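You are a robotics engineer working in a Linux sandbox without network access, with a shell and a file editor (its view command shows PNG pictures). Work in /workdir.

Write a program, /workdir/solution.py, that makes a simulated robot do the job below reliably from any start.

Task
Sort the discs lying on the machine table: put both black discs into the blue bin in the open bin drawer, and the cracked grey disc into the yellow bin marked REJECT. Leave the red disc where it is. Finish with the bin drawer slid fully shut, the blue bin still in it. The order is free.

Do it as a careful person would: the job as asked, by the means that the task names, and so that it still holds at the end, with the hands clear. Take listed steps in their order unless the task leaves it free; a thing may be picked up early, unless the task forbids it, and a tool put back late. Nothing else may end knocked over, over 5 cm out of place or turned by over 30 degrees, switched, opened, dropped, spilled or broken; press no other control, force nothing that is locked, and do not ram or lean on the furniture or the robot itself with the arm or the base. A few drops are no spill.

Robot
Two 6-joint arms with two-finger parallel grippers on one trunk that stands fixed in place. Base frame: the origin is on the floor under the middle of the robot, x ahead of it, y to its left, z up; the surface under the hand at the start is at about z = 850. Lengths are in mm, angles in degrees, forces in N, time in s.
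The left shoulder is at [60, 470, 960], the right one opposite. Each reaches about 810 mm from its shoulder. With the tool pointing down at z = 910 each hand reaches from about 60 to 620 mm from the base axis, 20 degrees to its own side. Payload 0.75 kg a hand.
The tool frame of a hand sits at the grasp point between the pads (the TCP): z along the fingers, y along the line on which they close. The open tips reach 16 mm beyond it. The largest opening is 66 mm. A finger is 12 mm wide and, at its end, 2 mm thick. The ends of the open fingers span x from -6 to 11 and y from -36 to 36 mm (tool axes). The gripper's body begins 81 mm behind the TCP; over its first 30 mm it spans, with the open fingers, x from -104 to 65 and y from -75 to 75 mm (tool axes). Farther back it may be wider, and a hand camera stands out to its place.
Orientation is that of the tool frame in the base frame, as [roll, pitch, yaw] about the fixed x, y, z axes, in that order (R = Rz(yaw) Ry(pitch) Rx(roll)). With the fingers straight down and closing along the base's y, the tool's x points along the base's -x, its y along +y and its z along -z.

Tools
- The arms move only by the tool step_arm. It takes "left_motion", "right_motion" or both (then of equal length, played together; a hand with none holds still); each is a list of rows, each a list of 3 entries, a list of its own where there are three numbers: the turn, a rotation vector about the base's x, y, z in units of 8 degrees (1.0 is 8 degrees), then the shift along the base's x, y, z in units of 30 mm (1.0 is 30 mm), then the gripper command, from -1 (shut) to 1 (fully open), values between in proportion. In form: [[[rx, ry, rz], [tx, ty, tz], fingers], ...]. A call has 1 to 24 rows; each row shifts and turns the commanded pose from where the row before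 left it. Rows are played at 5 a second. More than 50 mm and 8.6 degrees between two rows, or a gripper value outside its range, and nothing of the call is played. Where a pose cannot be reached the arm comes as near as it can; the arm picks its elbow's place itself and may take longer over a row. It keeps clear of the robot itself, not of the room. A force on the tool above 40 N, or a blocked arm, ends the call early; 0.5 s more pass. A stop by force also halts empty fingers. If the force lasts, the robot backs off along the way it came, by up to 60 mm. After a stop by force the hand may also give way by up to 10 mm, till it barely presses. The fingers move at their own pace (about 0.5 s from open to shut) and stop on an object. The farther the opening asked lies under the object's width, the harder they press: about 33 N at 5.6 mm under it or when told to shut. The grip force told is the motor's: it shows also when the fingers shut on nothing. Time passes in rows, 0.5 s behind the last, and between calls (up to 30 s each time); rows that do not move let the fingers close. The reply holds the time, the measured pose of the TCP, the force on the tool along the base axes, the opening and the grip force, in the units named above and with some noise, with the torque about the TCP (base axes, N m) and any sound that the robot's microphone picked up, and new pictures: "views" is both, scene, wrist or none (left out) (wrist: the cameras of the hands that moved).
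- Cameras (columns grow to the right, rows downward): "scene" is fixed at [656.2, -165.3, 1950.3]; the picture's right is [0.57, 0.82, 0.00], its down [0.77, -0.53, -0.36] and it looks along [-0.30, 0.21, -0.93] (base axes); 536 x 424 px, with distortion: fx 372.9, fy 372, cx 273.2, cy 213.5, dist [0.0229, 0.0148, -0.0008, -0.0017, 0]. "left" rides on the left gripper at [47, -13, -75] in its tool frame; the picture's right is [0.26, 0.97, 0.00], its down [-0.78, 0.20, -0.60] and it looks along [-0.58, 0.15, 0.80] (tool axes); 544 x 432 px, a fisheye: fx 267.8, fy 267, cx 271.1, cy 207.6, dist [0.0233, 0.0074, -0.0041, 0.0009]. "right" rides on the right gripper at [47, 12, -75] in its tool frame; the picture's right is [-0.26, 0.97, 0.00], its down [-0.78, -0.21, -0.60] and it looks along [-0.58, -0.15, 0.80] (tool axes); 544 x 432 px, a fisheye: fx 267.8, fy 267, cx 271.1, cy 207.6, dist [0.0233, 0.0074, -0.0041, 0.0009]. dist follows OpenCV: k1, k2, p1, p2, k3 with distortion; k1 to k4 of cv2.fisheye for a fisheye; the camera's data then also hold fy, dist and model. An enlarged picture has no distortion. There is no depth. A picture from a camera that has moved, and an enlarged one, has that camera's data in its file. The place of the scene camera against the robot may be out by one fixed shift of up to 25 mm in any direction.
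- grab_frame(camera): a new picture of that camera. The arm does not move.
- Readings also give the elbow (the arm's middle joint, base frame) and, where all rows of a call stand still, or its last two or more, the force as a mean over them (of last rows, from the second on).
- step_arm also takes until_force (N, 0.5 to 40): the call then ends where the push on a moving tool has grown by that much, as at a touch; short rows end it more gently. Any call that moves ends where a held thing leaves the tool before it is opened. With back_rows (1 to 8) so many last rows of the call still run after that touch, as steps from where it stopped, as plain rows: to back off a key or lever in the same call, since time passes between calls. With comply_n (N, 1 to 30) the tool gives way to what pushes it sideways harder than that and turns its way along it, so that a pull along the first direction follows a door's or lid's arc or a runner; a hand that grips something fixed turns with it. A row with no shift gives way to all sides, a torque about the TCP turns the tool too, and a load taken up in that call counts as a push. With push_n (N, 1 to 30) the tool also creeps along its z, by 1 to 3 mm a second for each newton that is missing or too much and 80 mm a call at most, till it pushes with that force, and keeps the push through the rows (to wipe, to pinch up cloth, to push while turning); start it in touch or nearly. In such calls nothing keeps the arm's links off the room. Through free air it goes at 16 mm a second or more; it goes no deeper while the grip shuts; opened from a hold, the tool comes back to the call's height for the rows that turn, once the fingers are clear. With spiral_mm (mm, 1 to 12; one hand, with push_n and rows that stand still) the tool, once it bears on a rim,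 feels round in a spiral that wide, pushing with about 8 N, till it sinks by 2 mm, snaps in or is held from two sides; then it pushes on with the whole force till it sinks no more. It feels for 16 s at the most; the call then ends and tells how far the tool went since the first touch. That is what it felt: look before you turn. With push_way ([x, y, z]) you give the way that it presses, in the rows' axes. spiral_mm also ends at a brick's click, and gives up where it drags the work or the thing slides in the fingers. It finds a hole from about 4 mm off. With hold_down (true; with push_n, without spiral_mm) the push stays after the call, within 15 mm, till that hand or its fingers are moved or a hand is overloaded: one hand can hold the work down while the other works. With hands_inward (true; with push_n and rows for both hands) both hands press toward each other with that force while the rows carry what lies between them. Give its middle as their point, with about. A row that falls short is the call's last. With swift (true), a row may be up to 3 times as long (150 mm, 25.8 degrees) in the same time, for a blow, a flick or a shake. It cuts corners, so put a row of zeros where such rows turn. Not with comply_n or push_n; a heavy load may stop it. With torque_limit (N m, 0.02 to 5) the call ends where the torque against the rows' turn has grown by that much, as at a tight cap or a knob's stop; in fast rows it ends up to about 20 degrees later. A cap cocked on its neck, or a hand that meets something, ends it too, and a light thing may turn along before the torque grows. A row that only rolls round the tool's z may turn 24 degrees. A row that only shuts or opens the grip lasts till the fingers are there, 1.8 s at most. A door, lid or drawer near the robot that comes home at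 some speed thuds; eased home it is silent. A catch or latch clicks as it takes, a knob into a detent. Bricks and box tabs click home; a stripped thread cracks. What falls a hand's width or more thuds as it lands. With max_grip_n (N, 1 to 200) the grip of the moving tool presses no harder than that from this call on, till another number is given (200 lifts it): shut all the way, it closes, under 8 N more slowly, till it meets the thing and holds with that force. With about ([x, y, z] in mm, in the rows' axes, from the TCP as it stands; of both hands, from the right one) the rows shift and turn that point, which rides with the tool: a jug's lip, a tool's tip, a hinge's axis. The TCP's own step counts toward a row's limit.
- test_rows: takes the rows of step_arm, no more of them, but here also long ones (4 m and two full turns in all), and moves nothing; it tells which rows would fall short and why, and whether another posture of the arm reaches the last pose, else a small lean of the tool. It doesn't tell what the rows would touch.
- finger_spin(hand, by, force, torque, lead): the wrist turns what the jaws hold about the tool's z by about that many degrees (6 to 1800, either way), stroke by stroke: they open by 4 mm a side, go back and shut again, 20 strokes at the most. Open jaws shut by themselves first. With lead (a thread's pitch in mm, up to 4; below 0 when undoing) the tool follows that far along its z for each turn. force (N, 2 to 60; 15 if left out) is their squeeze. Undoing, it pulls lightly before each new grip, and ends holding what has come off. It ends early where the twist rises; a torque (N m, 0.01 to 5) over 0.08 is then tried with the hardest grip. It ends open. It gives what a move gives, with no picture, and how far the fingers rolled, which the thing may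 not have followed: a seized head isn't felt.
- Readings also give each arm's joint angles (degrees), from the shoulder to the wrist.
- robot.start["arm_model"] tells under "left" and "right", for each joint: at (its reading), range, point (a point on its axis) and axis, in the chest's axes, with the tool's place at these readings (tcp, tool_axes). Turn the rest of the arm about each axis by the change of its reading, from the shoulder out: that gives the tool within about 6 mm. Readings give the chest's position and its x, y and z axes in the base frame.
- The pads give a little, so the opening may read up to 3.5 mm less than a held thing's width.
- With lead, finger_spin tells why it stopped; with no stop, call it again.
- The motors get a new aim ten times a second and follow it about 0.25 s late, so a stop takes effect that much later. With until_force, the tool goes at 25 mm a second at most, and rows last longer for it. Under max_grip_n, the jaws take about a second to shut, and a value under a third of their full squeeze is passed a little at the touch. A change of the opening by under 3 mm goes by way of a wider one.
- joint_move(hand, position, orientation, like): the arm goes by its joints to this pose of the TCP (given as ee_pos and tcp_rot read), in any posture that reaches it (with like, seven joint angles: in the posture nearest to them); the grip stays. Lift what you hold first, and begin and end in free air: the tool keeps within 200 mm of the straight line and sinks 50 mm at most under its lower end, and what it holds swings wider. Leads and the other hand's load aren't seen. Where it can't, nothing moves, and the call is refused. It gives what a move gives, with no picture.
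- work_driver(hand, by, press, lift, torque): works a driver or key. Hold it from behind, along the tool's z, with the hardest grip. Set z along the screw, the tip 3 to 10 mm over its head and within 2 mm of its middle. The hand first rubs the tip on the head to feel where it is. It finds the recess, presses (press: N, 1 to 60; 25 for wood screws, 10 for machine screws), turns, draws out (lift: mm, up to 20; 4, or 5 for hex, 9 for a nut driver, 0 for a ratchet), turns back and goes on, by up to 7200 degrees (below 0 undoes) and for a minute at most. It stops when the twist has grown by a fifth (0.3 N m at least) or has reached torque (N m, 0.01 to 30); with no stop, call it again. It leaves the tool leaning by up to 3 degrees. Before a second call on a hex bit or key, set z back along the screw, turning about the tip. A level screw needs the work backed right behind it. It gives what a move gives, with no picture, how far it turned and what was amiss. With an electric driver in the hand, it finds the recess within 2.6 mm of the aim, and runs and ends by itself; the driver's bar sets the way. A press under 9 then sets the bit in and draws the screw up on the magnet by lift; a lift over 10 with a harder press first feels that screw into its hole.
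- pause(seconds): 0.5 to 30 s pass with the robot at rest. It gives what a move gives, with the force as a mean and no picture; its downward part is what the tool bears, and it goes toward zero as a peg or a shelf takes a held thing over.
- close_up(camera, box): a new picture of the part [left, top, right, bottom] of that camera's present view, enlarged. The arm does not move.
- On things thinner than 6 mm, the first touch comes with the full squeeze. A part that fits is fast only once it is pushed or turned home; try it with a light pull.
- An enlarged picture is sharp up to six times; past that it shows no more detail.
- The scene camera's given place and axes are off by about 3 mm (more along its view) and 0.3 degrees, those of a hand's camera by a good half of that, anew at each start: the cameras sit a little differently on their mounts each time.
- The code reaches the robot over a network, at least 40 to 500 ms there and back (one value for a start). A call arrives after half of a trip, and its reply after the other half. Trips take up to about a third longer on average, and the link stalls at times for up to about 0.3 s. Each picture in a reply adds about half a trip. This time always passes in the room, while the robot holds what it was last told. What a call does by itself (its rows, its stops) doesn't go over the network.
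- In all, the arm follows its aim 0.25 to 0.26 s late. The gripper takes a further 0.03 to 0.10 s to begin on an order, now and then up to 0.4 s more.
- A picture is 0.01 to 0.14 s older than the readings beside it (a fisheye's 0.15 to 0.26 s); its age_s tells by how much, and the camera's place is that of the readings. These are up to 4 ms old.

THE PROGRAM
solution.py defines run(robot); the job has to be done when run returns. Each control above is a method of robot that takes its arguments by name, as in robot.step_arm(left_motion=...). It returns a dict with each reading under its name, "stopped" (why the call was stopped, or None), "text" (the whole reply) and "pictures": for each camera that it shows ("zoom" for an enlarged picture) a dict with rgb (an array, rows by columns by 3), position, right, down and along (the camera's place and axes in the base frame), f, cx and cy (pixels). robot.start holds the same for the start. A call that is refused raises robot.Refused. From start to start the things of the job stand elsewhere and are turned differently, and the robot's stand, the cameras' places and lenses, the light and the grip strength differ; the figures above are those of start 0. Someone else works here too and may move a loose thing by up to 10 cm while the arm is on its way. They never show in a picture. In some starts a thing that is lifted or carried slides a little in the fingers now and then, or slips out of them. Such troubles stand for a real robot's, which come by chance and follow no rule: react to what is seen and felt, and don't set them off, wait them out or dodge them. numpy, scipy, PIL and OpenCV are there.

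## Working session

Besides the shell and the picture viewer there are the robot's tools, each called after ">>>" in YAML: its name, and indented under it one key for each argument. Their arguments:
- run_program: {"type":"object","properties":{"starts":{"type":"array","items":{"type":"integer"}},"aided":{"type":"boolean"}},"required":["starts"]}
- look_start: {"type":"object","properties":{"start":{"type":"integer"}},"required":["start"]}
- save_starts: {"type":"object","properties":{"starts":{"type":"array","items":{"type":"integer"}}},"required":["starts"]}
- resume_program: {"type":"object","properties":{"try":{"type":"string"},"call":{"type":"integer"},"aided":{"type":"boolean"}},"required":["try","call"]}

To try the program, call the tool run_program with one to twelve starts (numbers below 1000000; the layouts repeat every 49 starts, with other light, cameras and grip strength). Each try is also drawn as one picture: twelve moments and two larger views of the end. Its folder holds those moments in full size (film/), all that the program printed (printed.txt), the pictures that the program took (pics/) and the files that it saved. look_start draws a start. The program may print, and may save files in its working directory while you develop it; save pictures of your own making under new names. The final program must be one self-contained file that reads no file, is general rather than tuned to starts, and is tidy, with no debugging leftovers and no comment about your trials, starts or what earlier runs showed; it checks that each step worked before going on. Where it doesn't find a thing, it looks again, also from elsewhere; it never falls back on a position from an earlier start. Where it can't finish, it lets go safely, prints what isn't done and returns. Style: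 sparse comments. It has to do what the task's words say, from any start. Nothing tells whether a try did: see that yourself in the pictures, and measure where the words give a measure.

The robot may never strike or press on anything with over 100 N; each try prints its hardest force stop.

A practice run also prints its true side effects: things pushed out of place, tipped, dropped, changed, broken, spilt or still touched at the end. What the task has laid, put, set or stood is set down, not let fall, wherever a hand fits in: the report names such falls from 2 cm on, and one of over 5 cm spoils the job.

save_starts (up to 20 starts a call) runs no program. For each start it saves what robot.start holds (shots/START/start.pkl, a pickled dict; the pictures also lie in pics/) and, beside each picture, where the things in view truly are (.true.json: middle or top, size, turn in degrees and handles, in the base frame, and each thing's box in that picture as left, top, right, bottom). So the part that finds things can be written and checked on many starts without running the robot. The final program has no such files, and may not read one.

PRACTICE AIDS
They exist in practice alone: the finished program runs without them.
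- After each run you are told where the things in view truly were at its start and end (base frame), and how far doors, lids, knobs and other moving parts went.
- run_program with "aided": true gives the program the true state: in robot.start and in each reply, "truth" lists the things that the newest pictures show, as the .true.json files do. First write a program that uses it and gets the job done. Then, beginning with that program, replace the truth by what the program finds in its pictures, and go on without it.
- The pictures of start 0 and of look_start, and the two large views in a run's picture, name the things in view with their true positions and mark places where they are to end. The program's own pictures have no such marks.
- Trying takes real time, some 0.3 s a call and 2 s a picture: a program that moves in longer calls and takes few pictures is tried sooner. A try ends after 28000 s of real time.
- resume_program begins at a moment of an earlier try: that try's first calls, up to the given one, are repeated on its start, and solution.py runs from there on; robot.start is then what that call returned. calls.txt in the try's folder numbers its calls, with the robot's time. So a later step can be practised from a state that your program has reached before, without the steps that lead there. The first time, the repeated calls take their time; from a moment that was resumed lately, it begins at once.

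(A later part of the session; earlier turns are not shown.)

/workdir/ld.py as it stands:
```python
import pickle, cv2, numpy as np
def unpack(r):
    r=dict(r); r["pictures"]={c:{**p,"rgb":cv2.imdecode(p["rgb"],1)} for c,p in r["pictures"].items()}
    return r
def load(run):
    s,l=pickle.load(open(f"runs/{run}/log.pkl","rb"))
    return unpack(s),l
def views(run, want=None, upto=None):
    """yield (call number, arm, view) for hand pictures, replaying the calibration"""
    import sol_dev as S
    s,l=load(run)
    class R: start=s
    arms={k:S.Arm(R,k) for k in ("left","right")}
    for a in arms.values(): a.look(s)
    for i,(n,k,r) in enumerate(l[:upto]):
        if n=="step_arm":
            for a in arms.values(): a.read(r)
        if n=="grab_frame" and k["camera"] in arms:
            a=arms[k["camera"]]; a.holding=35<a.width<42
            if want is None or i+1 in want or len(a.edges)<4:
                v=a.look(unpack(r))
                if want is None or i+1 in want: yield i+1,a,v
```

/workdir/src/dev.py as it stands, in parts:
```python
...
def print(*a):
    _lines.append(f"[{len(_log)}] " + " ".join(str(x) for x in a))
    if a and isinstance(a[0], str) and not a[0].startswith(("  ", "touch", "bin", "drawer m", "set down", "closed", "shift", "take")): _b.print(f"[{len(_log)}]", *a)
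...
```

```bash
cd /workdir && for s in 1 30; do echo == $s; grep -E "take|touch|closed|set down|lower (0) |covered|bin |STOP|SHORT|Look|shift|While" runs/009_start$s/dev.txt | sed 's/array//g' | cut -c1-130; done; cat > sh.py <<'EOF'
import sys
from ld import *
s,l=load(sys.argv[1])
for rg in sys.argv[2:]:
    a,b=map(int,rg.split("-"))
    for i in range(a-1,b):
        n,k,r=l[i]
        if n!="step_arm": print(i+1,n,k.get("camera")); continue
        side="left" if "left_motion" in k else "right"
        M=k[side+"_motion"]; m=np.array([x[1] for x in M]).sum(0)*30
        print(i+1,r["clock"],side[0],len(M),m.round(1),r[side+"_ee_pos"],r[side+"_tcp_rot"],r[side+"_ft_force"],r[side+"_gripper_width"],r[side+"_finger_force"],(r["stopped"] or "")[:20],[ (q,r[q]) for q in r if "sound" in q or "hear" in q])
    print()
EOF
python3 sh.py 009_start1 45-51 79-85; python3 sh.py 009_start30 89-104 128-134
```

```text
== 1
[20] shift 5 [ 3.06  1.33 -1.51] [([-0.1, -0.2,  0.6, -0.9,  2.3]), ([-0.3, -0.2, -1.6, -1.1,  2.6])]
[26] take left black [345. 242.] direct
[46] touch miss [ 0.2  0.8 -0.1] tilt [-0.1 -0.1  0.1] foot [347.3 243.1 849.8] lag [ 0.4 -2.  -7.9]
[47] closed 39.2
[50] STOP stopped in row 1 (left hand): the held thing left the tool; the commanded pose is now the measured one
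[50] Looking again: the disc slipped out of the fingers
[57] take left black [344. 246.] direct
[76] touch miss [ 0.2  0.4 -0.7] tilt [-0.1 -0.6 -0. ] foot [346.8 247.1 849.3] lag [ 1.4 -0.2 -9.1]
[77] closed 38.8
[82] bin blue Bin([706.8 391.3 868.8] 0.2 m0.93) was Bin([706.1 391.3 862. ] -0.3 m0.98)
[82] set down 16.53511915813977 [15.    8.   14.23] [ 0.4  -0.05 -0.91] [ 0.01  1.   -0.05]
[84] STOP stopped in row 1 (left hand): the held thing left the tool; the commanded pose is now the measured one
[84] Looking again: the disc slipped out of the fingers
[92] take left black [477. 395.] direct
[111] touch miss [-0.3  0.9 -0.3] tilt [ 0.  -0.3  0.1] foot [479.6 395.4 849.7] lag [ -0.2  -0.7 -18.8]
[112] closed 38.9
[117] bin blue Bin([707.1 390.5 869.2] -0.4 m0.94) was Bin([706.1 391.3 862. ] -0.4 m0.98)
[117] set down 16.665220901374415 [15.    8.   14.13] [ 0.4  -0.05 -0.91] [ 0.02  1.   -0.05]
[124]   lower 0 [1.  0.7 0.1] [ 0.   0.1 -0.3] [ 2.5 -1.6 -4.5]
[129]   covered 1716
[137] take left grey [454. 162.] direct
[158] touch miss [-0.1  2.   1.4] tilt [-0.  -0.5 -0.3] foot [456.7 161.7 851.7] lag [  0.1  -0.3 -16.6]
[159] closed 38.8
[164] bin yellow Bin([482.6 -33.7 849.8] -82.8 m0.97) was Bin([480.9 -31.2 850. ] -83.3 m0.99)
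[164] set down 17.88846284421085 [ 9.   4.  19.5] [ 0.26 -0.31 -0.91] [-0.96 -0.16 -0.22]
[171]   lower 0 [ 1.5 -1.2 -0.9] [0.1 0.1 0.3] [ 3.1 -1.  -5.8]
[176]   covered 1389
[289] STOP stopped in row 1 (left hand): the force on the tool passed its limit at 40 N (the readings are from after the stop); th
== 30
[20] shift 4 [-15.5    4.65  -7.44] [([-0.3, -0.1, -1.8, -0.8,  2.6]), ([-0.2,  0.1, -4. ,  1.6, -1.9])]
[26] take right grey [495. -93.] direct
[46] touch miss [-0.5  0.7 -2.3] tilt [ 0.  -0.6  0.5] foot [496.5 -92.8 849.6] lag [  2.4   1.8 -10.9]
[47] closed 38.5
[53] bin yellow Bin([ 520.4 -276.1  849.2] 156.7 m0.99) was Bin([ 518.6 -274.3  850. ] 156.1 m0.97)
[53] set down 5.114630565098864 [-3.  4.  4.] [ 0.  0. -1.] [-0.4  -0.92  0.  ]
[60]   lower 0 [-1.2 -0.3 -2.8] [ 0.  -0.1 -0.3] [  1.1   1.3 -10.2]
[65]   covered 1251
[73] take left black [317. 232.] direct
[90] touch miss [ 0.1 -0.4 -7.9] tilt [ 0.  -0.6  0.3] foot [318.6 229.9 841.6] lag [  1.2  -0.9 -13.3]
[91] STOP stopped in row 1 (left hand): the force on the tool passed its limit at 40 N (the readings are from after the stop); the
[92] closed 38.8
[97] bin blue Bin([706.2 332.9 861. ] -0.3 m0.96) was Bin([709.4 332.9 862. ] -0.3 m0.99)
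[97] set down 19.5737688056668 [18.    4.   19.65] [ 0.44 -0.09 -0.89] [ 0.03  1.   -0.09]
[102] Looking again: the disc slipped out of the fingers
[103] STOP stopped in row 1 (left hand): the held thing left the tool; the commanded pose is now the measured one
[103] While backing off: the left arm was stopped on its way
[112] take left black [412. -15.] direct
[130] touch miss [-2.9 -1.3 -6.3] tilt [ 0.2 -0.5  0.5] foot [415.  -21.2 842.1] lag [  1.2  -1.  -19.1]
[131] closed 38.7
[134] STOP stopped in row 14 (left hand): the held thing left the tool; the commanded pose is now the measured one
[134] Looking again: the disc slipped out of the fingers
[175] STOP stopped in row 1 (left hand): the force on the tool passed its limit at 40 N (the readings are from after the stop); th
45 88.3 l 2 [0. 0. 0.] [347.4, 243.9, 865.9] [-180.0, -1.1, 159.0] [1.7, 0.0, 21.0] 65.8 0.0  []
46 grab_frame left
47 91.3 l 2 [0. 0. 0.] [347.8, 243.7, 866.0] [-180.0, -0.8, 159.1] [2.5, -0.9, 21.5] 39.2 32.7  []
48 93.0 l 4 [ 0.  0. 30.] [341.8, 248.4, 874.1] [179.2, -3.4, 159.2] [-0.5, 1.2, -10.9] 39.2 32.7  []
49 97.4 l 6 [ -2.2   2.9 113. ] [342.3, 247.2, 986.0] [178.9, -4.9, 159.1] [-0.7, 0.0, -8.8] 39.0 33.2  []
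50 98.5 l 14 [316.5 161.6   8.5] [345.0, 246.1, 990.4] [179.3, -4.3, 158.8] [7.4, -4.9, 3.8] 0.1 25.6 stopped in row 1 (le []
51 103.8 l 22 [-160.   440.2  115.6] [187.7, 686.0, 1099.0] [-179.4, -2.6, -117.6] [1.0, 1.0, -8.8] 0.1 25.4  []

79 156.1 l 6 [ -3.8   1.7 114.1] [342.1, 250.3, 987.3] [179.0, -4.9, 159.6] [-0.7, -0.5, -9.3] 38.8 33.0  []
80 159.8 l 14 [318.  157.4   8.5] [656.3, 403.7, 1004.8] [159.2, 4.4, 91.8] [-28.0, 2.2, -7.5] 38.7 33.2  []
81 161.1 l 2 [0. 0. 0.] [657.3, 404.0, 1005.2] [159.0, 4.3, 91.5] [-26.9, 2.1, -7.7] 38.7 33.1  []
82 grab_frame left
83 167.7 l 3 [ 17.6   1.  -16.2] [674.7, 405.8, 987.2] [157.9, 4.1, 91.7] [-30.3, 3.4, -6.6] 38.7 32.7  []
84 168.8 l 3 [ 10.3  -2.  -21.1] [675.9, 406.0, 987.5] [157.5, 4.1, 91.7] [-5.4, 0.8, -1.5] 0.2 26.3 stopped in row 1 (le [('heard', 'thud')]
85 174.5 l 24 [-423.7  297.7  101.6] [256.6, 707.4, 1095.8] [178.8, 1.5, -139.7] [9.6, 11.6, 7.1] 0.2 25.9  []

89 141.3 l 2 [0. 0. 0.] [318.2, 229.6, 865.5] [178.4, 0.2, 153.8] [-2.1, 1.8, 23.7] 65.5 0.0  []
90 grab_frame left
91 142.9 l 2 [0. 0. 0.] [315.5, 224.7, 866.0] [179.1, 0.3, 154.0] [-1.1, -1.4, -4.5] 51.9 0.1 stopped in row 1 (le []
92 144.1 l 2 [0. 0. 0.] [318.5, 228.7, 865.8] [178.4, 0.4, 153.9] [3.7, -4.5, 1.5] 38.8 32.8  []
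93 145.5 l 4 [ 0.  0. 30.] [315.9, 231.7, 885.5] [177.9, -1.1, 154.0] [0.8, -0.6, -10.2] 38.8 32.9  []
94 149.7 l 6 [  1.5   5.6 105. ] [320.1, 233.4, 989.7] [176.8, -2.8, 154.5] [0.9, -1.7, -8.4] 38.8 33.0  []
95 153.3 l 15 [345.6 120.2  10.7] [664.0, 352.7, 1007.6] [155.0, 5.0, 91.1] [-23.8, 3.9, -5.9] 38.8 33.1  []
96 154.3 l 2 [0. 0. 0.] [665.0, 352.5, 1007.9] [154.8, 5.1, 91.1] [-26.2, 4.6, -6.1] 38.8 32.7  []
97 grab_frame left
98 161.1 l 3 [  7.7  -4.7 -23.9] [674.3, 349.8, 989.4] [154.1, 4.7, 91.0] [2.9, -0.2, 6.5] 38.8 32.9  []
99 162.3 l 3 [  9.5  -4.4 -27.7] [683.2, 346.0, 959.5] [154.5, 4.6, 91.0] [-8.4, 2.8, 2.8] 38.8 33.1  []
100 163.5 l 3 [ 10.8  -2.8 -18.3] [692.1, 342.9, 936.8] [155.0, 4.5, 91.0] [-26.7, 5.7, -2.5] 38.8 33.0  []
101 164.9 l 4 [  9.9  -1.4 -11.6] [702.8, 341.5, 924.7] [153.9, 4.7, 91.3] [-28.4, 6.7, -2.9] 38.8 33.4  []
102 166.1 l 3 [  5.4  -1.3 -12. ] [708.5, 340.1, 913.8] [154.0, 4.7, 91.3] [-29.1, 5.5, -3.6] 15.6 0.0  []
103 166.9 l 5 [-40.4  13.1  80.9] [708.3, 339.9, 913.7] [154.1, 4.8, 91.3] [-10.1, 1.5, -2.4] 0.3 23.5 stopped in row 1 (le []
104 168.5 l 5 [-42.8   9.2  85.5] [670.1, 347.6, 985.6] [154.9, 4.6, 91.3] [29.5, -6.3, 3.0] 0.3 24.0  []

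128 205.3 l 1 [0. 0. 4.] [414.2, -22.1, 866.2] [178.9, 14.8, 157.9] [-10.1, 13.4, 8.4] 63.8 0.0  []
129 206.3 l 2 [0. 0. 0.] [414.2, -22.2, 866.2] [178.9, 14.8, 157.8] [-8.7, 12.8, 7.2] 63.7 0.1  []
130 grab_frame left
131 208.1 l 2 [0. 0. 0.] [415.5, -22.6, 866.4] [179.0, 15.1, 158.3] [-3.5, 4.5, 9.2] 38.7 32.7  []
132 209.5 l 4 [-6.6  3.  29.1] [410.2, -16.8, 867.1] [177.7, 13.4, 158.2] [16.6, -25.8, -2.3] 38.7 32.7  []
133 213.8 l 7 [-27.6  13.9 124.4] [384.0, -5.9, 1014.3] [175.4, 13.0, 158.7] [-10.0, 17.3, -5.4] 38.7 32.8  []
134 217.1 l 17 [281.5 356.1  11.1] [605.3, 207.8, 996.3] [163.4, 10.8, 111.2] [-17.0, 9.1, -8.2] 0.0 25.7 stopped in row 14 (l []
```

```bash
cd /workdir && cat build.sh && wc -l src/*.py && cat src/a_vision.py
```

```text
cd /workdir
cat src/a_vision.py src/b_arm.py src/c_job.py > sol_dev.py
if [ "$1" = final ]; then grep -v '# DEV$' sol_dev.py > solution.py; else cat sol_dev.py src/dev.py > solution.py; fi
python3 -c "import ast;ast.parse(open('solution.py').read())"
  414 src/a_vision.py
  260 src/b_arm.py
  471 src/c_job.py
   34 src/dev.py
 1179 total
"""Sort the discs on the machine table into their bins, then shut the bin drawer.

The scene camera gives the layout. The hand cameras give the true lean of each hand, from the
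straight edges of the room, and guide every grasp and every set-down. Lengths are in mm.
"""
import itertools
from dataclasses import dataclass

import cv2
import numpy as np
from scipy.optimize import least_squares
from scipy.spatial.transform import Rotation

TABLE = 850.0
DRAWER_FLOOR = 862.0
HANDLE_Z = 886.0
HANDLE_TO_FRONT = 35.0
DISC_RADIUS, DISC_RECESS, DISC_HEIGHT = 20.0, 15.0, 5.0
BIN_FLOOR = 3.0
BIN_FOR = {"black": "blue", "grey": "yellow"}
BIN_HSV = {"blue": ((108, 135, 45), (132, 255, 255)), "yellow": ((12, 100, 45), (36, 255, 255))}
BIN_FOOT = {"blue": DRAWER_FLOOR, "yellow": TABLE}
# Bin axes: x runs from the low front lip to the back wall.
BIN_CORNERS = np.array([[x, s * y, z] for s in (1, -1) for x, y, z in (
    (66.5, 52.5, 78), (-51, 52.5, 78), (66.5, 52.5, 70), (-66.5, 46, 46), (-66.5, 46, 22),
    (-42, 49, 0), (57, 49, 0))], float)
BIN_RIM = BIN_CORNERS[[0, 1, 3, 10, 8, 7]]

TIP = 16.0
UPPER_ARM, FOREARM, WRIST_TO_TCP = 306.0, 300.0, 200.0
REACH, EASY_REACH = 596.0, 586.0
FULL_OPEN, RELEASE_OPEN = 66.0, 45.0
UP = np.array([0.0, 0.0, 1.0])
DOWN = np.diag([-1.0, 1.0, -1.0])


class Setback(Exception):
    """A step did not work; look again and retry."""


def unit(v):
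    return v / np.linalg.norm(v, axis=-1, keepdims=True)


def turn(vector):
    return Rotation.from_rotvec(vector).as_matrix()


def turn_vector(matrix):
    return Rotation.from_matrix(matrix).as_rotvec()


def spin(angle):
    c, s = np.cos(angle), np.sin(angle)
    return np.array([[c, -s, 0], [s, c, 0], [0, 0, 1]])


def wrap(angle):
    return (angle + np.pi) % (2 * np.pi) - np.pi


def apart(a, b):
    return np.hypot(a[0] - b[0], a[1] - b[1])


# ---------------------------------------------------------------- cameras

class View:
    """One picture with its camera model."""

    def __init__(self, picture):
        self.rgb = np.ascontiguousarray(picture["rgb"])
        self.size = np.array(self.rgb.shape[1::-1])
        self.position = np.array(picture["position"], float)
        axes = np.array([picture["right"], picture["down"], picture["along"]], float).T
        self.axes = Rotation.from_matrix(axes).as_matrix()
        self.focal = np.array([picture["f"], picture.get("fy", picture["f"])])
        self.centre = np.array([picture["cx"], picture["cy"]])
        self.fisheye = picture.get("model") == "fisheye"
        self.dist = np.array(picture.get("dist", np.zeros(5)), float)
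        self.hidden = np.zeros(self.rgb.shape[:2], bool)

    def _stretch(self, angle):
        return 1 + sum(k * angle ** (2 * i + 2) for i, k in enumerate(self.dist[:4]))

    def _distort(self, q):
        k1, k2, p1, p2, k3 = self.dist
        x, y = q[..., 0], q[..., 1]
        r = np.minimum(x * x + y * y, 2.0)
        g = 1 + r * (k1 + r * (k2 + r * k3))
        return np.stack([x * g + 2 * p1 * x * y + p2 * (r + 2 * x * x),
                         y * g + p1 * (r + 2 * y * y) + 2 * p2 * x * y], -1)

    def pixels(self, points):
        c = (np.asarray(points, float) - self.position) @ self.axes
        if not self.fisheye:
            return self._distort(c[..., :2] / c[..., 2:]) * self.focal + self.centre
        r = np.linalg.norm(c[..., :2], axis=-1, keepdims=True) + 1e-9
        angle = np.minimum(np.arctan2(r, c[..., 2:]), 1.7)
        return c[..., :2] / r * angle * self._stretch(angle) * self.focal + self.centre

    def rays(self, pixels):
        seen = (np.asarray(pixels, float) - self.centre) / self.focal
        if self.fisheye:
            angle = r = np.linalg.norm(seen, axis=-1, keepdims=True) + 1e-9
            for _ in range(6):
                angle = r / self._stretch(angle)
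            return np.concatenate([seen / r * np.sin(angle), np.cos(angle)], -1) @ self.axes.T
        q = seen
        for _ in range(6):
            q = q + seen - self._distort(q)
        return unit(np.concatenate([q, np.ones_like(q[..., :1])], -1)) @ self.axes.T

    def at_height(self, pixels, z):
        rays = self.rays(pixels)
        return self.position + rays * (z - self.position[2]) / np.minimum(rays[..., 2:], -1e-3)

    def along_sight(self, point, z):
        sight = point - self.position
        return self.position + sight * (z - self.position[2]) / sight[2]

    def sample(self, points):
        """Colours at a 2-D array of points, and which of them the picture shows."""
        uv = self.pixels(points).astype(np.float32)
        colour = cv2.remap(self.rgb.astype(np.float32), uv, None, cv2.INTER_CUBIC,
                           borderMode=cv2.BORDER_REPLICATE)
        shown = cv2.remap((~self.hidden).astype(np.uint8), uv, None, cv2.INTER_NEAREST)
        return np.clip(colour, 0, 255), shown > 0

    def cover(self, points):
        """Mask of the outline of a convex body."""
        shares = np.linspace(0, 1, 7)[:, None, None, None]
        between = shares * points[:, None] + (1 - shares) * points[None]
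        uv = np.round(self.pixels(between.reshape(-1, 3))).astype(np.int32)
        return cv2.fillConvexPoly(np.zeros(self.hidden.shape, np.uint8), cv2.convexHull(uv), 1) > 0


def grow(mask, pixels):
    return cv2.dilate(mask.astype(np.uint8), np.ones((2 * pixels + 1,) * 2, np.uint8)) > 0


def top_view(views, low, high, z, step):
    """The plane at height z from above, rows along x; earlier views take precedence."""
    x, y = np.meshgrid(np.arange(low[0], high[0], step), np.arange(low[1], high[1], step), indexing="ij")
    points = np.stack([x, y, np.full(x.shape, float(z))], -1)
    image, known = np.zeros(points.shape, np.float32), np.zeros(x.shape, bool)
    for view in reversed(views):
        colour, shown = view.sample(points)
        image[shown] = colour[shown]
        known |= shown
    return image, known, points


def straight_edges(view):
    """Straight edges in a hand picture: normals of their planes of sight, and their lengths."""
    focal, middle = 300.0, np.array([450.0, 310.0])

    def sights(uv):
        return np.concatenate([uv - middle, np.full(uv.shape[:-1] + (1,), focal)], -1) @ view.axes.T

    grid = np.stack(np.meshgrid(np.arange(900.0), np.arange(700.0)), -1)
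    colour, shown = view.sample(view.position + sights(grid))
    shown = ~grow(~shown, 5)
    grey = (255 * (colour.mean(-1) / 255) ** 0.7).astype(np.uint8)
    found = cv2.createLineSegmentDetector().detect(grey)[0]
    if found is None:
        return np.zeros((0, 3)), np.zeros(0)
    ends = found.reshape(-1, 2, 2).astype(float)
    shares = np.linspace(0, 1, 9)[:, None]
    along = np.round(ends[:, :1] * shares + ends[:, 1:] * (1 - shares)).astype(int)
    ends = unit(sights(ends[shown[along[..., 1].clip(0, 699), along[..., 0].clip(0, 899)].mean(1) > 0.7]))
    normals = np.cross(ends[:, 0], ends[:, 1])
    lengths = np.linalg.norm(normals, axis=1)
    return unit(normals[lengths > 0.04]), lengths[lengths > 0.04]


# ---------------------------------------------------------------- discs

@dataclass
class Disc:
    kind: str
    top: np.ndarray
    score: float

    @property
    def foot(self):
        return self.top - DISC_HEIGHT * UP


def disc_kind(image, known, row, column, step):
    rows, columns = np.ogrid[:image.shape[0], :image.shape[1]]
    r = np.hypot(rows - row, columns - column) * step
    inside, rim, around = (image[known & (r >= a) & (r < b)] for a, b in ((0, 13), (16, 18.5), (24, 30)))
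    if len(inside) < 0.5 * (r < 13).sum() or min(len(rim), len(around)) < 10:
        return None
    colour = np.median(inside, 0)
    ground = np.percentile(around.max(-1), 70)
    if colour[0] > 1.7 * colour[1:].max() and colour[0] > 70:
        return "red"
    if np.ptp(colour) > 0.3 * colour.max() + 6:
        return None
    if np.percentile(inside.max(-1), 80) < min(100, 0.62 * ground):
        return "black"
    if np.percentile(rim.mean(-1), 25) > 0.8 * colour.mean() and 0.45 < colour.max() / ground < 1.5:
        return "grey"
    return None


def find_discs(views, low, high, z, step=1.0):
    """Discs with their tops near height z, found as rings of edges, best first; the kind is None if unclear."""
    image, known, points = top_view(views, low, high, z, step)
    smooth = cv2.GaussianBlur(np.log(image + 25), (0, 0), 0.8 / step)
    gx, gy = np.gradient(smooth, step, axis=(0, 1))
    energy = (gx ** 2 + gy ** 2).mean(-1) + 0.012 ** 2
    usable = ~grow(~known, 2)
    cos2, sin2 = (usable * m.mean(-1) / energy for m in (gx ** 2 - gy ** 2, 2 * gx * gy))
    reach = int(26 / step)
    dx, dy = np.mgrid[-reach:reach + 1, -reach:reach + 1] * step
    angle = np.arctan2(dy, dx)

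    def ring(radius):
        band = np.exp(-0.5 * ((np.hypot(dx, dy) - radius) / 0.8) ** 2)
        band /= band.sum()
        return cv2.filter2D(cos2, -1, band * np.cos(2 * angle)) + cv2.filter2D(sin2, -1, band * np.sin(2 * angle))

    score = np.zeros(known.shape)
    for scale in (0.94, 1.0, 1.06):
        outer, inner = ring(scale * DISC_RADIUS), ring(scale * DISC_RECESS)
        score = np.maximum(score, np.maximum(0.85 * outer + 0.15 * inner, 0.5 * (outer + inner)))
    peaks = np.argwhere((score > 0.42) & (score >= cv2.dilate(score, np.ones((reach, reach)))))
    discs = [Disc(disc_kind(image, known, row, column, step), points[row, column], score[row, column])
             for row, column in peaks]
    return sorted(discs, key=lambda d: -d.score)


def refine_disc(view, disc):
    """Fit the rims of a disc in a near picture; their size gives its height."""
    step, span = 0.25, 32
    image, known, _ = top_view([view], disc.top - span, disc.top + span, disc.top[2], step)
    shade = cv2.GaussianBlur(np.log(image.max(-1) + 25), (0, 0), 0.4 / step)
    gradient = np.stack(np.gradient(shade, step), -1) * ~grow(~known, 4)[..., None]
    sight = view.position - disc.top
    angles = np.radians(np.arange(0, 360, 5))
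    out = np.stack([np.cos(angles), np.sin(angles)], -1)
    wall = np.maximum(0, out @ sight[:2] - DISC_RADIUS) * DISC_HEIGHT / (sight[2] + DISC_HEIGHT)
    # Each rim: directions, radius, and whether it brightens outwards (1), darkens (-1) or may do either (0).
    rims = [(out, DISC_RADIUS + wall, 1)]
    if disc.kind == "grey":
        near = wall > 0.6
        rims = [(out[near], DISC_RADIUS + wall[near], 1), (out[near], DISC_RADIUS, -1),
                (out[~near], DISC_RADIUS, 0), (out, DISC_RECESS, 1)]

    def contrast(trials, ways, radii, sense):
        at = (trials[:, None, :2] + ways * np.reshape(radii, (-1, 1)) * (1 + trials[:, None, 2:] / DISC_RADIUS) + span) / step
        slope = (cv2.remap(gradient, at[..., ::-1].astype(np.float32), None, cv2.INTER_LINEAR) * ways).sum(-1)
        return np.tanh((slope * sense if sense else np.abs(slope)) / (0.12 if disc.kind == "grey" else 0.5))

    best = np.zeros(3)
    for spacing, reach in ((0.4, 11), (0.1, 4)):
        trials = best + spacing * np.array(list(itertools.product(*[range(-reach, reach + 1)] * 2, range(-7, 8))))
        scores = np.concatenate([contrast(trials, *rim) for rim in rims if len(rim[0])], 1).mean(1)
        scores *= 1 - (trials[:, 2] / DISC_RADIUS * sight[2] / 45) ** 2
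        best = trials[scores.argmax()]
    top = view.position + (best * [1, 1, 0] - sight) / (1 + best[2] / DISC_RADIUS)
    return Disc(disc.kind, top, scores.max())


# ---------------------------------------------------------------- bins and drawer

@dataclass
class Bin:
    foot: np.ndarray
    yaw: float
    match: float = 0.0

    def place(self, points):
        return self.foot + np.asarray(points, float) @ spin(self.yaw).T

    def holds(self, point):
        x, y, _ = (point - self.foot) @ spin(self.yaw)
        return abs(x) < 62 and abs(y) < 45


def bin_mask(rgb, colour):
    return cv2.inRange(cv2.cvtColor(cv2.GaussianBlur(rgb, (0, 0), 0.7), cv2.COLOR_RGB2HSV), *BIN_HSV[colour]) > 0


def bin_blob(view, colour, low, high):
    """Mask of the biggest patch of the bin's colour that lies over the given area."""
    mask = cv2.morphologyEx((bin_mask(view.rgb, colour) & ~view.hidden).astype(np.uint8),
                            cv2.MORPH_OPEN, np.ones((3, 3), np.uint8))
    count, labels, stats, middles = cv2.connectedComponentsWithStats(mask)
    best, best_area = None, 3000.0
    for label in range(1, count):
        point = view.at_height(middles[label], BIN_FOOT[colour] + 45)
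        area = stats[label, cv2.CC_STAT_AREA] * (np.linalg.norm(point - view.position) / view.focal[0]) ** 2
        if area > best_area and (point[:2] > low).all() and (point[:2] < high).all():
            best, best_area = labels == label, area
    return best


def fit_bin(view, colour, low, high):
    """Pose of a bin from its outline, or None. Whatever the robot hides counts neither way."""
    blob = bin_blob(view, colour, low, high)
    if blob is None:
        return None
    contour = max(cv2.findContours(blob.astype(np.uint8), cv2.RETR_EXTERNAL, cv2.CHAIN_APPROX_NONE)[0], key=len)
    blob = cv2.fillPoly(blob.astype(np.uint8), [contour], 1) > 0
    unknown = (view.hidden | ((view.rgb.max(-1) < 75) & ~blob))
    unknown[[0, -1]] = unknown[:, [0, -1]] = True
    contour = contour[:, 0]
    edge = contour[~grow(view.hidden, 3)[contour[:, 1], contour[:, 0]]
                   & (contour > 1).all(1) & (contour < view.size - 2).all(1)]
    if len(edge) < 30:
        return None
    z = BIN_FOOT[colour]
    middle = view.at_height(np.argwhere(blob).mean(0)[::-1], z + 50)
    depth = np.linalg.norm(middle - view.position)
    ahead = (middle - view.position) / depth
    across = unit(np.cross(ahead, view.axes[:, 0]))
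    frame = np.stack([across, np.cross(ahead, across), ahead], 1)

    def flat(sights):
        c = sights @ frame
        return depth * c[:, :2] / np.maximum(c[:, 2:], 1e-3)

    outline = flat(view.rays(edge[::max(1, len(edge) // 150)]))

    def pose(p, match=0.0):
        return Bin(np.array([p[0], p[1], z]), wrap(p[2]), match)

    def misfit(p, scale):
        corners = flat(pose(p).place(BIN_CORNERS) - view.position)
        hull = corners[cv2.convexHull(corners.astype(np.float32), returnPoints=False)[:, 0]]
        normals = unit(np.roll(hull, -1, 0) - hull) @ [[0, -1], [1, 0]]
        outside = (outline @ normals.T - (hull * normals).sum(1)).max(1)
        return np.sign(outside) * scale * np.sqrt(np.log1p((outside / scale) ** 2))

    fits = []
    for yaw in np.radians(np.arange(0, 360, 45)):
        p = np.array([middle[0], middle[1], yaw])
        for scale in (6.0, 1.2):
            fit = least_squares(misfit, p, args=(scale,), method="lm", x_scale=[1, 1, 0.02], ftol=1e-3, max_nfev=80)
            p = fit.x
        model = view.cover(pose(p).place(BIN_CORNERS))
        overlap = (model & blob & ~unknown).sum() / max(1, ((model | blob) & ~unknown).sum())
        fits.append((overlap + 0.3 * np.exp(-fit.fun ** 2).mean(), pose(p, overlap)))
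    return max(fits, key=lambda f: f[0])[1]


def tint(rgb, colour):
    red, green, blue = np.moveaxis(rgb.astype(np.float32), -1, 0)
    return blue - np.maximum(red, green) if colour == "blue" else np.minimum(red, green) - blue


def trace_bin(view, colour, guess):
    """Refine a bin's pose in a near picture by the sharp step in colour at its rim, which reflections lack."""
    inside = view.cover(guess.place(BIN_RIM)) & ~view.hidden & bin_mask(view.rgb, colour)
    if inside.sum() < 1000:
        return Bin(guess.foot, guess.yaw)
    strength = tint(view.rgb, colour)
    strength = np.clip(strength / np.median(strength[inside]), 0, 1.3)
    rim = np.concatenate([np.linspace(a, b, int(np.linalg.norm(b - a) / 3) + 1, endpoint=False)
                          for a, b in zip(BIN_RIM, np.roll(BIN_RIM, -1, 0))])
    uv = view.pixels(guess.place(rim))
    normals = unit(np.roll(uv, -1, 0) - uv) @ [[0, -1], [1, 0]]
    normals *= np.sign(((uv - uv.mean(0)) * normals).sum())

    def steps(feet, yaw, width):
        smooth = cv2.GaussianBlur(strength, (0, 0), 0.6 * width)
        at = view.pixels(feet[:, None] + rim @ spin(yaw).T).astype(np.float32)
        inner, outer = (cv2.remap(smooth, (at + d * normals).astype(np.float32), None, cv2.INTER_LINEAR)
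                        for d in (-width, width))
        shown = cv2.remap((~view.hidden).astype(np.uint8), at, None, cv2.INTER_NEAREST) > 0
        return np.maximum(inner - outer, 0) * shown, shown

    foot, yaw = guess.foot, guess.yaw
    for spacing, reach, width in ((2.5, 9, 3.0), (0.75, 4, 1.5)):
        feet = foot + spacing * np.array(list(itertools.product(*[range(-reach, reach + 1)] * 2, range(-4, 5))))
        yaws = yaw + spacing * np.radians(0.7) * np.arange(-3, 4)
        scores = np.array([np.tanh(steps(feet, angle, width)[0] / 0.25).mean(1) for angle in yaws])
        scores *= 1 - (((feet - [*guess.foot[:2], BIN_FOOT[colour]]) / [90, 90, 60]) ** 2).sum(1)
        best_yaw, best_foot = np.unravel_index(scores.argmax(), scores.shape)
        foot, yaw = feet[best_foot], yaws[best_yaw]
    step, shown = (a[0] for a in steps(foot[None], yaw, 3.0))
    found = normals[step > 0.25]
    pinned = np.linalg.eigvalsh(found.T @ found)[0] > 6
    return Bin(foot, yaw, len(found) / shown.sum() if pinned else 0.0)


def floor_covered(view, colour, bin_):
    """Area of the bin's floor, in square mm, on which something of another colour is seen."""
    x, y = np.mgrid[-42:54, -38:39]
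    rgb, shown = view.sample(bin_.place(np.stack([x, y, np.full(x.shape, BIN_FLOOR + DISC_HEIGHT)], -1)))
    strength = tint(rgb, colour)[shown]
    return (strength < 0.35 * np.percentile(strength, 85)).sum() if shown.any() else 0


def find_handle(views, low, high):
    """Middle of the drawer's handle, a dark U lying open towards the drawer, or None."""
    image, known, points = top_view(views, low, high, HANDLE_Z, 1.0)
    shade = np.log(cv2.GaussianBlur(image.max(-1), (0, 0), 1) + 25)
    shade[~known] = np.median(shade[known]) if known.any() else 0

    def darker(distance, axis):
        sides = np.minimum(np.roll(shade, distance, axis), np.roll(shade, -distance, axis))
        return np.clip(sides - shade, 0, 0.35) / 0.35

    bar = cv2.blur(darker(9, 0), (100, 3))
    legs = np.roll(cv2.blur(darker(9, 1), (3, 14)), -19, 0)
    score = 0.6 * bar + 0.2 * (np.roll(legs, 60, 1) + np.roll(legs, -60, 1))
    score = cv2.GaussianBlur(score, (0, 0), 1.5)
    row, column = np.unravel_index(score.argmax(), score.shape)
    return points[row, column] if score[row, column] > 0.45 else None
```

```bash
cd /workdir && cat src/b_arm.py && cat src/dev.py
```

```text
# ---------------------------------------------------------------- hand shape and obstacles

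# Cuts through one finger: height above its end, span along the tool's x, inner and outer face.
FINGER = np.array([[0, -5, 5, 0, 2], [50, -25, 15, 3, 25], [62, -31, 22, 4, 27], [75, -35, 22, 5, 28],
                   [92, -29, 15, 5, 28]], float)
HELD_DISC = np.array([spin(a) @ [DISC_RADIUS, 0, z] for a in np.radians(range(0, 360, 30)) for z in (0, -DISC_HEIGHT)])
RELIEF_SPAN = 260


def finger_cut(height, width, side):
    x0, x1, y0, y1 = (np.interp(height, FINGER[:, 0], FINGER[:, k]) for k in range(1, 5))
    return np.array([[x, side * (width / 2 + y), -height] for x in (x0, (x0 + x1) / 2, x1) for y in (y0, y1)])


def hand_points(width):
    """Points on the hand, in tool axes from midway between the finger ends."""
    def block(x0, x1, y, near, far):
        return np.array(list(itertools.product(
            np.linspace(x0, x1, int((x1 - x0) / 10) + 1), np.linspace(-y, y, int(y / 5) + 1), (-near, -far))))

    fingers = [finger_cut(h, width, side) for h in range(0, 92, 7) for side in (1, -1)]
    return np.concatenate(fingers + [block(-41, 23, 76, 92, 122), block(38, 60, 22, 86, 108),
                                     block(-110, -55, 30, 101, 145)])


@dataclass
class Box:
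    origin: np.ndarray
    yaw: float
    low: tuple
    high: tuple

    def distance(self, points):
        q = (points - self.origin) @ spin(self.yaw)
        gap = np.maximum(np.subtract(self.low, q), q - self.high)
        return np.linalg.norm(np.maximum(gap, 0), axis=-1) + np.minimum(gap.max(-1), 0)


def bin_walls(bin_):
    spans = [((58, -52.5, 0), (66.5, 52.5, 78)), ((-66.5, -46, 0), (-61, 46, 46)),
             ((-61, -46, 0), (-52, 46, 22)), ((-52, -46, 0), (-42, 46, 11))]
    for y0, y1 in ((42.5, 52.5), (-52.5, -42.5)):
        spans += [((-53, y0, 0), (66.5, y1, 78)), ((-64, y0, 0), (-53, y1, 62))]
    return [Box(bin_.foot, bin_.yaw, *span) for span in spans]


def drawer_parts(handle):
    spans = [((-5, -65, 31), (5, 65, 41)), ((0, -65, 31), (35, -55, 41)), ((0, 55, 31), (35, 65, 41)),
             ((35, -213, 0), (40, 213, 67)), ((232, -213, 0), (238, 215, 137)),
             ((35, -213, 0), (235, -197, 67)), ((35, 197, 0), (235, 213, 67)),
             ((70, -185, 0), (94, 185, 34)), ((45, -115, 0), (94, 100, 40)),
             ((108, -74, 0), (232, -52, 26)), ((108, 52, 0), (232, 74, 26))]
    return [Box(np.array([handle[0], handle[1], TABLE]), 0.0, *span) for span in spans]


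def clearance(points, boxes):
    """Least distance to the boxes for each set of points (last axes: point, coordinate)."""
    least = np.full(points.shape[:-2], 200.0)
    middle = points.reshape(-1, 3).mean(0)
    spread = np.linalg.norm(points - middle, axis=-1).max()
    for box in boxes:
        if box.distance(middle) < spread + 60:
            least = np.minimum(least, box.distance(points).min(-1))
    return least


def relief(boxes, bin_, margin):
    """Heights of the boxes, widened by margin, above a bin's foot: a 1 mm grid in the bin's axes."""
    heights = np.full((2 * RELIEF_SPAN + 1,) * 2, BIN_FLOOR, np.float32)
    for box in sorted(boxes, key=lambda b: b.origin[2] + b.high[2]):
        (x0, y0, _), (x1, y1, top) = box.low, box.high
        corners = box.origin + np.array([[x0, y0, top], [x0, y1, top], [x1, y1, top], [x1, y0, top]]) @ spin(box.yaw).T
        corners = (corners - bin_.foot) @ spin(bin_.yaw)
        cv2.fillConvexPoly(heights, np.round(corners[:, 1::-1] + RELIEF_SPAN).astype(np.int32), corners[0, 2] + margin / 2)
    return cv2.dilate(heights, cv2.getStructuringElement(cv2.MORPH_ELLIPSE, (2 * margin + 1,) * 2))


def leaning(yaw, lean=0.0, towards=0.0):
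    """A hand turned by yaw whose fingers point lean away from straight down, in a compass direction."""
    return turn(lean * np.array([np.sin(towards), -np.cos(towards), 0])) @ spin(yaw) @ DOWN


# ---------------------------------------------------------------- arms

class Arm:
    """One arm, addressed by the point between its finger ends and its true orientation."""

    def __init__(self, robot, side):
        self.robot, self.side = robot, side
        self.outward = 1 if side == "left" else -1
        shoulder = robot.start["arm_model"][side]["point"][1]
        self.shoulder = np.add(robot.start["chest position"], shoulder)
        self.offsets = np.zeros(5)
        self.edges = []
        self.grip = 1.0
        self.holding = False
        self.read(robot.start)
        self.aim, self.aim_turn = self.tcp, self.read_turn

    def read(self, reply):
        self.tcp = np.array(reply[self.side + "_ee_pos"], float)
        self.read_turn = Rotation.from_euler("xyz", reply[self.side + "_tcp_rot"], degrees=True).as_matrix()
        self.width = reply[self.side + "_gripper_width"]

    @property
    def rotation(self):
        return self.skew(self.tcp, self.read_turn) @ self.read_turn

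    @property
    def tip(self):
        return self.tcp + TIP * self.rotation[:, 2]

    @property
    def lag(self):
        return self.aim - self.tcp

    def bearing(self, point):
        return np.arctan2(point[1] - self.shoulder[1], point[0] - self.shoulder[0])

    def wrist(self, tip, rotation):
        return tip - (TIP + WRIST_TO_TCP) * rotation[:, 2] - self.shoulder

    def stretch(self, tip, rotation):
        return np.linalg.norm(self.wrist(tip, rotation), axis=-1)

    def within_reach(self, tip, rotation):
        """The tip, drawn in level towards the shoulder as far as the arm's length requires."""
        wrist = self.wrist(tip, rotation)
        radius = np.hypot(*wrist[:2])
        excess = max(0, radius - np.sqrt(max(REACH ** 2 - wrist[2] ** 2, 1)))
        return tip - excess / radius * wrist * [1, 1, 0]

    def twist(self, tip, rotation):
        """The turn about the fingers, counted from the arm's plane, and the lean that is left."""
        local = spin(-self.bearing(tip)) @ rotation @ DOWN
        angle = np.arctan2(local[1, 0] - local[0, 1], local[0, 0] + local[1, 1])
        return angle, turn_vector(local @ spin(-angle))

    def joint_axes(self, tcp, rotation):
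        wrist = self.wrist(tcp + TIP * rotation[:, 2], rotation)
        length = np.linalg.norm(wrist)
        bend = np.arccos(min(1, (FOREARM ** 2 + length ** 2 - UPPER_ARM ** 2) / (2 * FOREARM * length)))
        level = unit(np.cross(UP, wrist))
        forearm = turn(bend * level) @ wrist / length
        return np.array([UP, level, forearm, unit(np.cross(forearm, rotation[:, 2])), rotation[:, 2]])

    def skew(self, tcp, rotation):
        """How the joints' offsets turn the hand away from its reading in this posture."""
        return turn(self.offsets @ self.joint_axes(tcp, rotation))

    def calibrate(self, search=False):
        """Fit the joints' offsets so that the edges seen so far run along the room's axes."""
        normals = np.concatenate([n for n, _, _ in self.edges])
        lengths = np.concatenate([length for _, length, _ in self.edges])
        axes = np.concatenate([np.broadcast_to(a, (len(n), 5, 3)) for n, _, a in self.edges])
        noise = np.radians(0.35 + 0.06 / lengths)
        prior = np.radians([1.0, 1.0, 4.0, 4.0, 4.0])
        if search:
            slopes = np.cross(axes, normals[:, None])
            trials = np.radians([(0, 0) + t for t in itertools.product(range(-10, 11), repeat=3)])
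            self.offsets = max(trials, key=lambda t: lengths @ np.exp(
                -0.5 * (np.abs(normals + t @ slopes).min(1) / (noise + 0.005)) ** 2))
        for _ in range(8):
            turned = Rotation.from_rotvec(self.offsets @ axes).apply(normals)
            nearest = np.eye(3)[np.abs(turned).argmin(1)]
            error = (turned * nearest).sum(1)
            slope = np.einsum("njk,nk->nj", axes, np.cross(turned, nearest))
            weighted = slope.T / noise ** 2 / (1 + (error / (1.2 * noise)) ** 2) ** 2
            self.offsets = self.offsets - np.linalg.solve(
                weighted @ slope + np.diag(prior ** -2), weighted @ error + self.offsets / prior ** 2)

    def look(self, reply=None):
        """A picture from the hand, with the hand masked out and the camera's place corrected."""
        if reply is None:
            self.play([self.row()] * 2)
            reply = self.robot.grab_frame(camera=self.side)
        if self.side + "_ee_pos" in reply:
            self.read(reply)
        view = View(reply["pictures"][self.side])
        tip = self.tcp + TIP * self.read_turn[:, 2]
        parts = [np.concatenate([finger_cut(h, self.width, side) for h in pair])
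                 for side in (1, -1) for pair in zip(FINGER[:-1, 0], FINGER[1:, 0])]
        if self.holding:
            parts.append(HELD_DISC * [1.15, 1.15, 2.2] + [0, 0, 3])
        for part in parts:
            view.hidden |= view.cover(tip + part @ self.read_turn.T)
        pixels = np.stack(np.meshgrid(*map(np.arange, view.size)), -1)
        view.hidden |= view.rays(pixels) @ self.read_turn[:, 2] < 0.09
        view.hidden |= np.linalg.norm(pixels - view.centre, axis=-1) > 285
        view.hidden = grow(view.hidden, 5)
        self.edges.append(straight_edges(view) + (self.joint_axes(self.tcp, self.read_turn),))
        self.calibrate(search=len(self.edges) <= 3)
        skew = self.skew(self.tcp, self.read_turn)
        view.axes = skew @ view.axes
        view.position = self.tcp + skew @ (view.position - self.tcp)
        return view

    def row(self, rotate=(0, 0, 0), shift=(0, 0, 0)):
        return [(np.degrees(rotate) / 8).tolist(), (np.array(shift) / 30).tolist(), float(self.grip)]

    def play(self, rows, **options):
        """Play rows and follow the commanded pose; False if the arm was stopped on the way."""
        for first in range(0, len(rows), 24):
            batch = rows[first:first + 24]
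            reply = self.robot.step_arm(**{self.side + "_motion": batch}, **options)
            self.read(reply)
            for rotate, shift, _ in batch:
                self.aim = self.aim + 30 * np.array(shift)
                self.aim_turn = turn(np.radians(rotate) * 8) @ self.aim_turn
            stopped = reply["stopped"] or any("out of reach" in name for name in reply)
            if stopped or np.linalg.norm(self.lag) > 60:
                self.aim, self.aim_turn = self.tcp, self.read_turn
            if self.holding and self.width < 30:
                self.holding = False
                raise Setback("the disc slipped out of the fingers")
            if stopped:
                return False
        return True

    def path(self, start, start_turn, end, end_turn, step):
        """Poses on a way round the shoulder that never winds the wrist through its end stop."""
        def polar(point, rotation):
            angle, lean = self.twist(point, rotation)
            return np.array([self.bearing(point), apart(point, self.shoulder), point[2], angle, *lean])

        a, b = polar(start, start_turn), polar(end, end_turn)
        d = b - a
        length = np.linalg.norm([d[0] * max(a[1], b[1]), d[1], d[2]])
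        turning = max(abs(d[0] + d[3]), abs(d[0])) + np.linalg.norm(d[4:])
        count = int(np.ceil(max(length / step, np.degrees(turning) / 7, 1)))
        return [(spin(q[0]) @ [q[1], 0, q[2]] + self.shoulder * [1, 1, 0],
                 spin(q[0]) @ turn(q[4:]) @ spin(q[3]) @ DOWN)
                for q in (a + d * k / count for k in range(1, count + 1))]

    def move(self, tip, rotation, step=30.0, trim=False, **options):
        """Go to a pose; with trim, allow for the amount by which the arm now trails its command."""
        aim = tip - TIP * rotation[:, 2]
        aim_turn = self.skew(aim, rotation).T @ rotation
        if trim:
            aim = aim + self.lag
            aim_turn = self.aim_turn @ self.read_turn.T @ aim_turn
        poses = [(self.aim, self.aim_turn)] + self.path(self.aim, self.aim_turn, aim, aim_turn, step)
        return self.play([self.row(turn_vector(b[1] @ a[1].T), b[0] - a[0])
                          for a, b in zip(poses, poses[1:])], **options)

    def go(self, tip, rotation, **options):
        """A move through free air."""
        if not self.move(tip, rotation, **options):
            raise Setback("the %s arm was stopped on its way" % self.side)

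    def nudge(self, shift, rows=1):
        return self.play([self.row(shift=np.array(shift) / rows)] * rows)

    def set_fingers(self, width):
        self.holding = False
        self.grip = 2 * width / FULL_OPEN - 1
        if not self.play([self.row()] * 2):
            self.play([self.row()] * 2)


import pickle as _pk, builtins as _b, time as _t, traceback as _tb
_run = run
Bin.__repr__ = lambda b: f"Bin({b.foot.round(1)} {np.degrees(b.yaw):.1f} m{b.match:.2f})"
Disc.__repr__ = lambda d: f"{d.kind}({d.top.round(0)} {d.score:.2f})"
_lines = []
def print(*a):
    _lines.append(f"[{len(_log)}] " + " ".join(str(x) for x in a))
    if a and isinstance(a[0], str) and not a[0].startswith(("  ", "touch", "bin", "drawer m", "set down", "closed", "shift", "take")): _b.print(f"[{len(_log)}]", *a)
_log = []
class _Rec:
    def __init__(s, r): s.r = r; s.start = r.start; s.Refused = r.Refused
    def __getattr__(s, n):
        def f(**k):
            rep = getattr(s.r, n)(**k)
            keep = dict(rep)
            _log.append((n, k, keep))
            if rep.get("stopped"): print("STOP", rep["stopped"][:150])
            for q in rep:
                if "out of reach" in q: print("SHORT", str(rep[q])[:150])
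            return rep
        return f
def run(robot):
    np.set_printoptions(precision=2, suppress=True, linewidth=200)
    _log.clear(); _lines.clear()
    try: _run(_Rec(robot))
    except Exception: print("CRASH " + _tb.format_exc()); raise
    finally:
        def pack(r):
            r = dict(r); r["pictures"] = {c: {**p, "rgb": cv2.imencode(".png", p["rgb"])[1]} for c, p in (r.get("pictures") or {}).items()}
            return r
        _pk.dump((pack(robot.start), [(n, k, pack(r)) for n, k, r in _log]), open("log.pkl", "wb"))
        open("dev.txt", "w").write("\n".join(_lines) + "\n")
```

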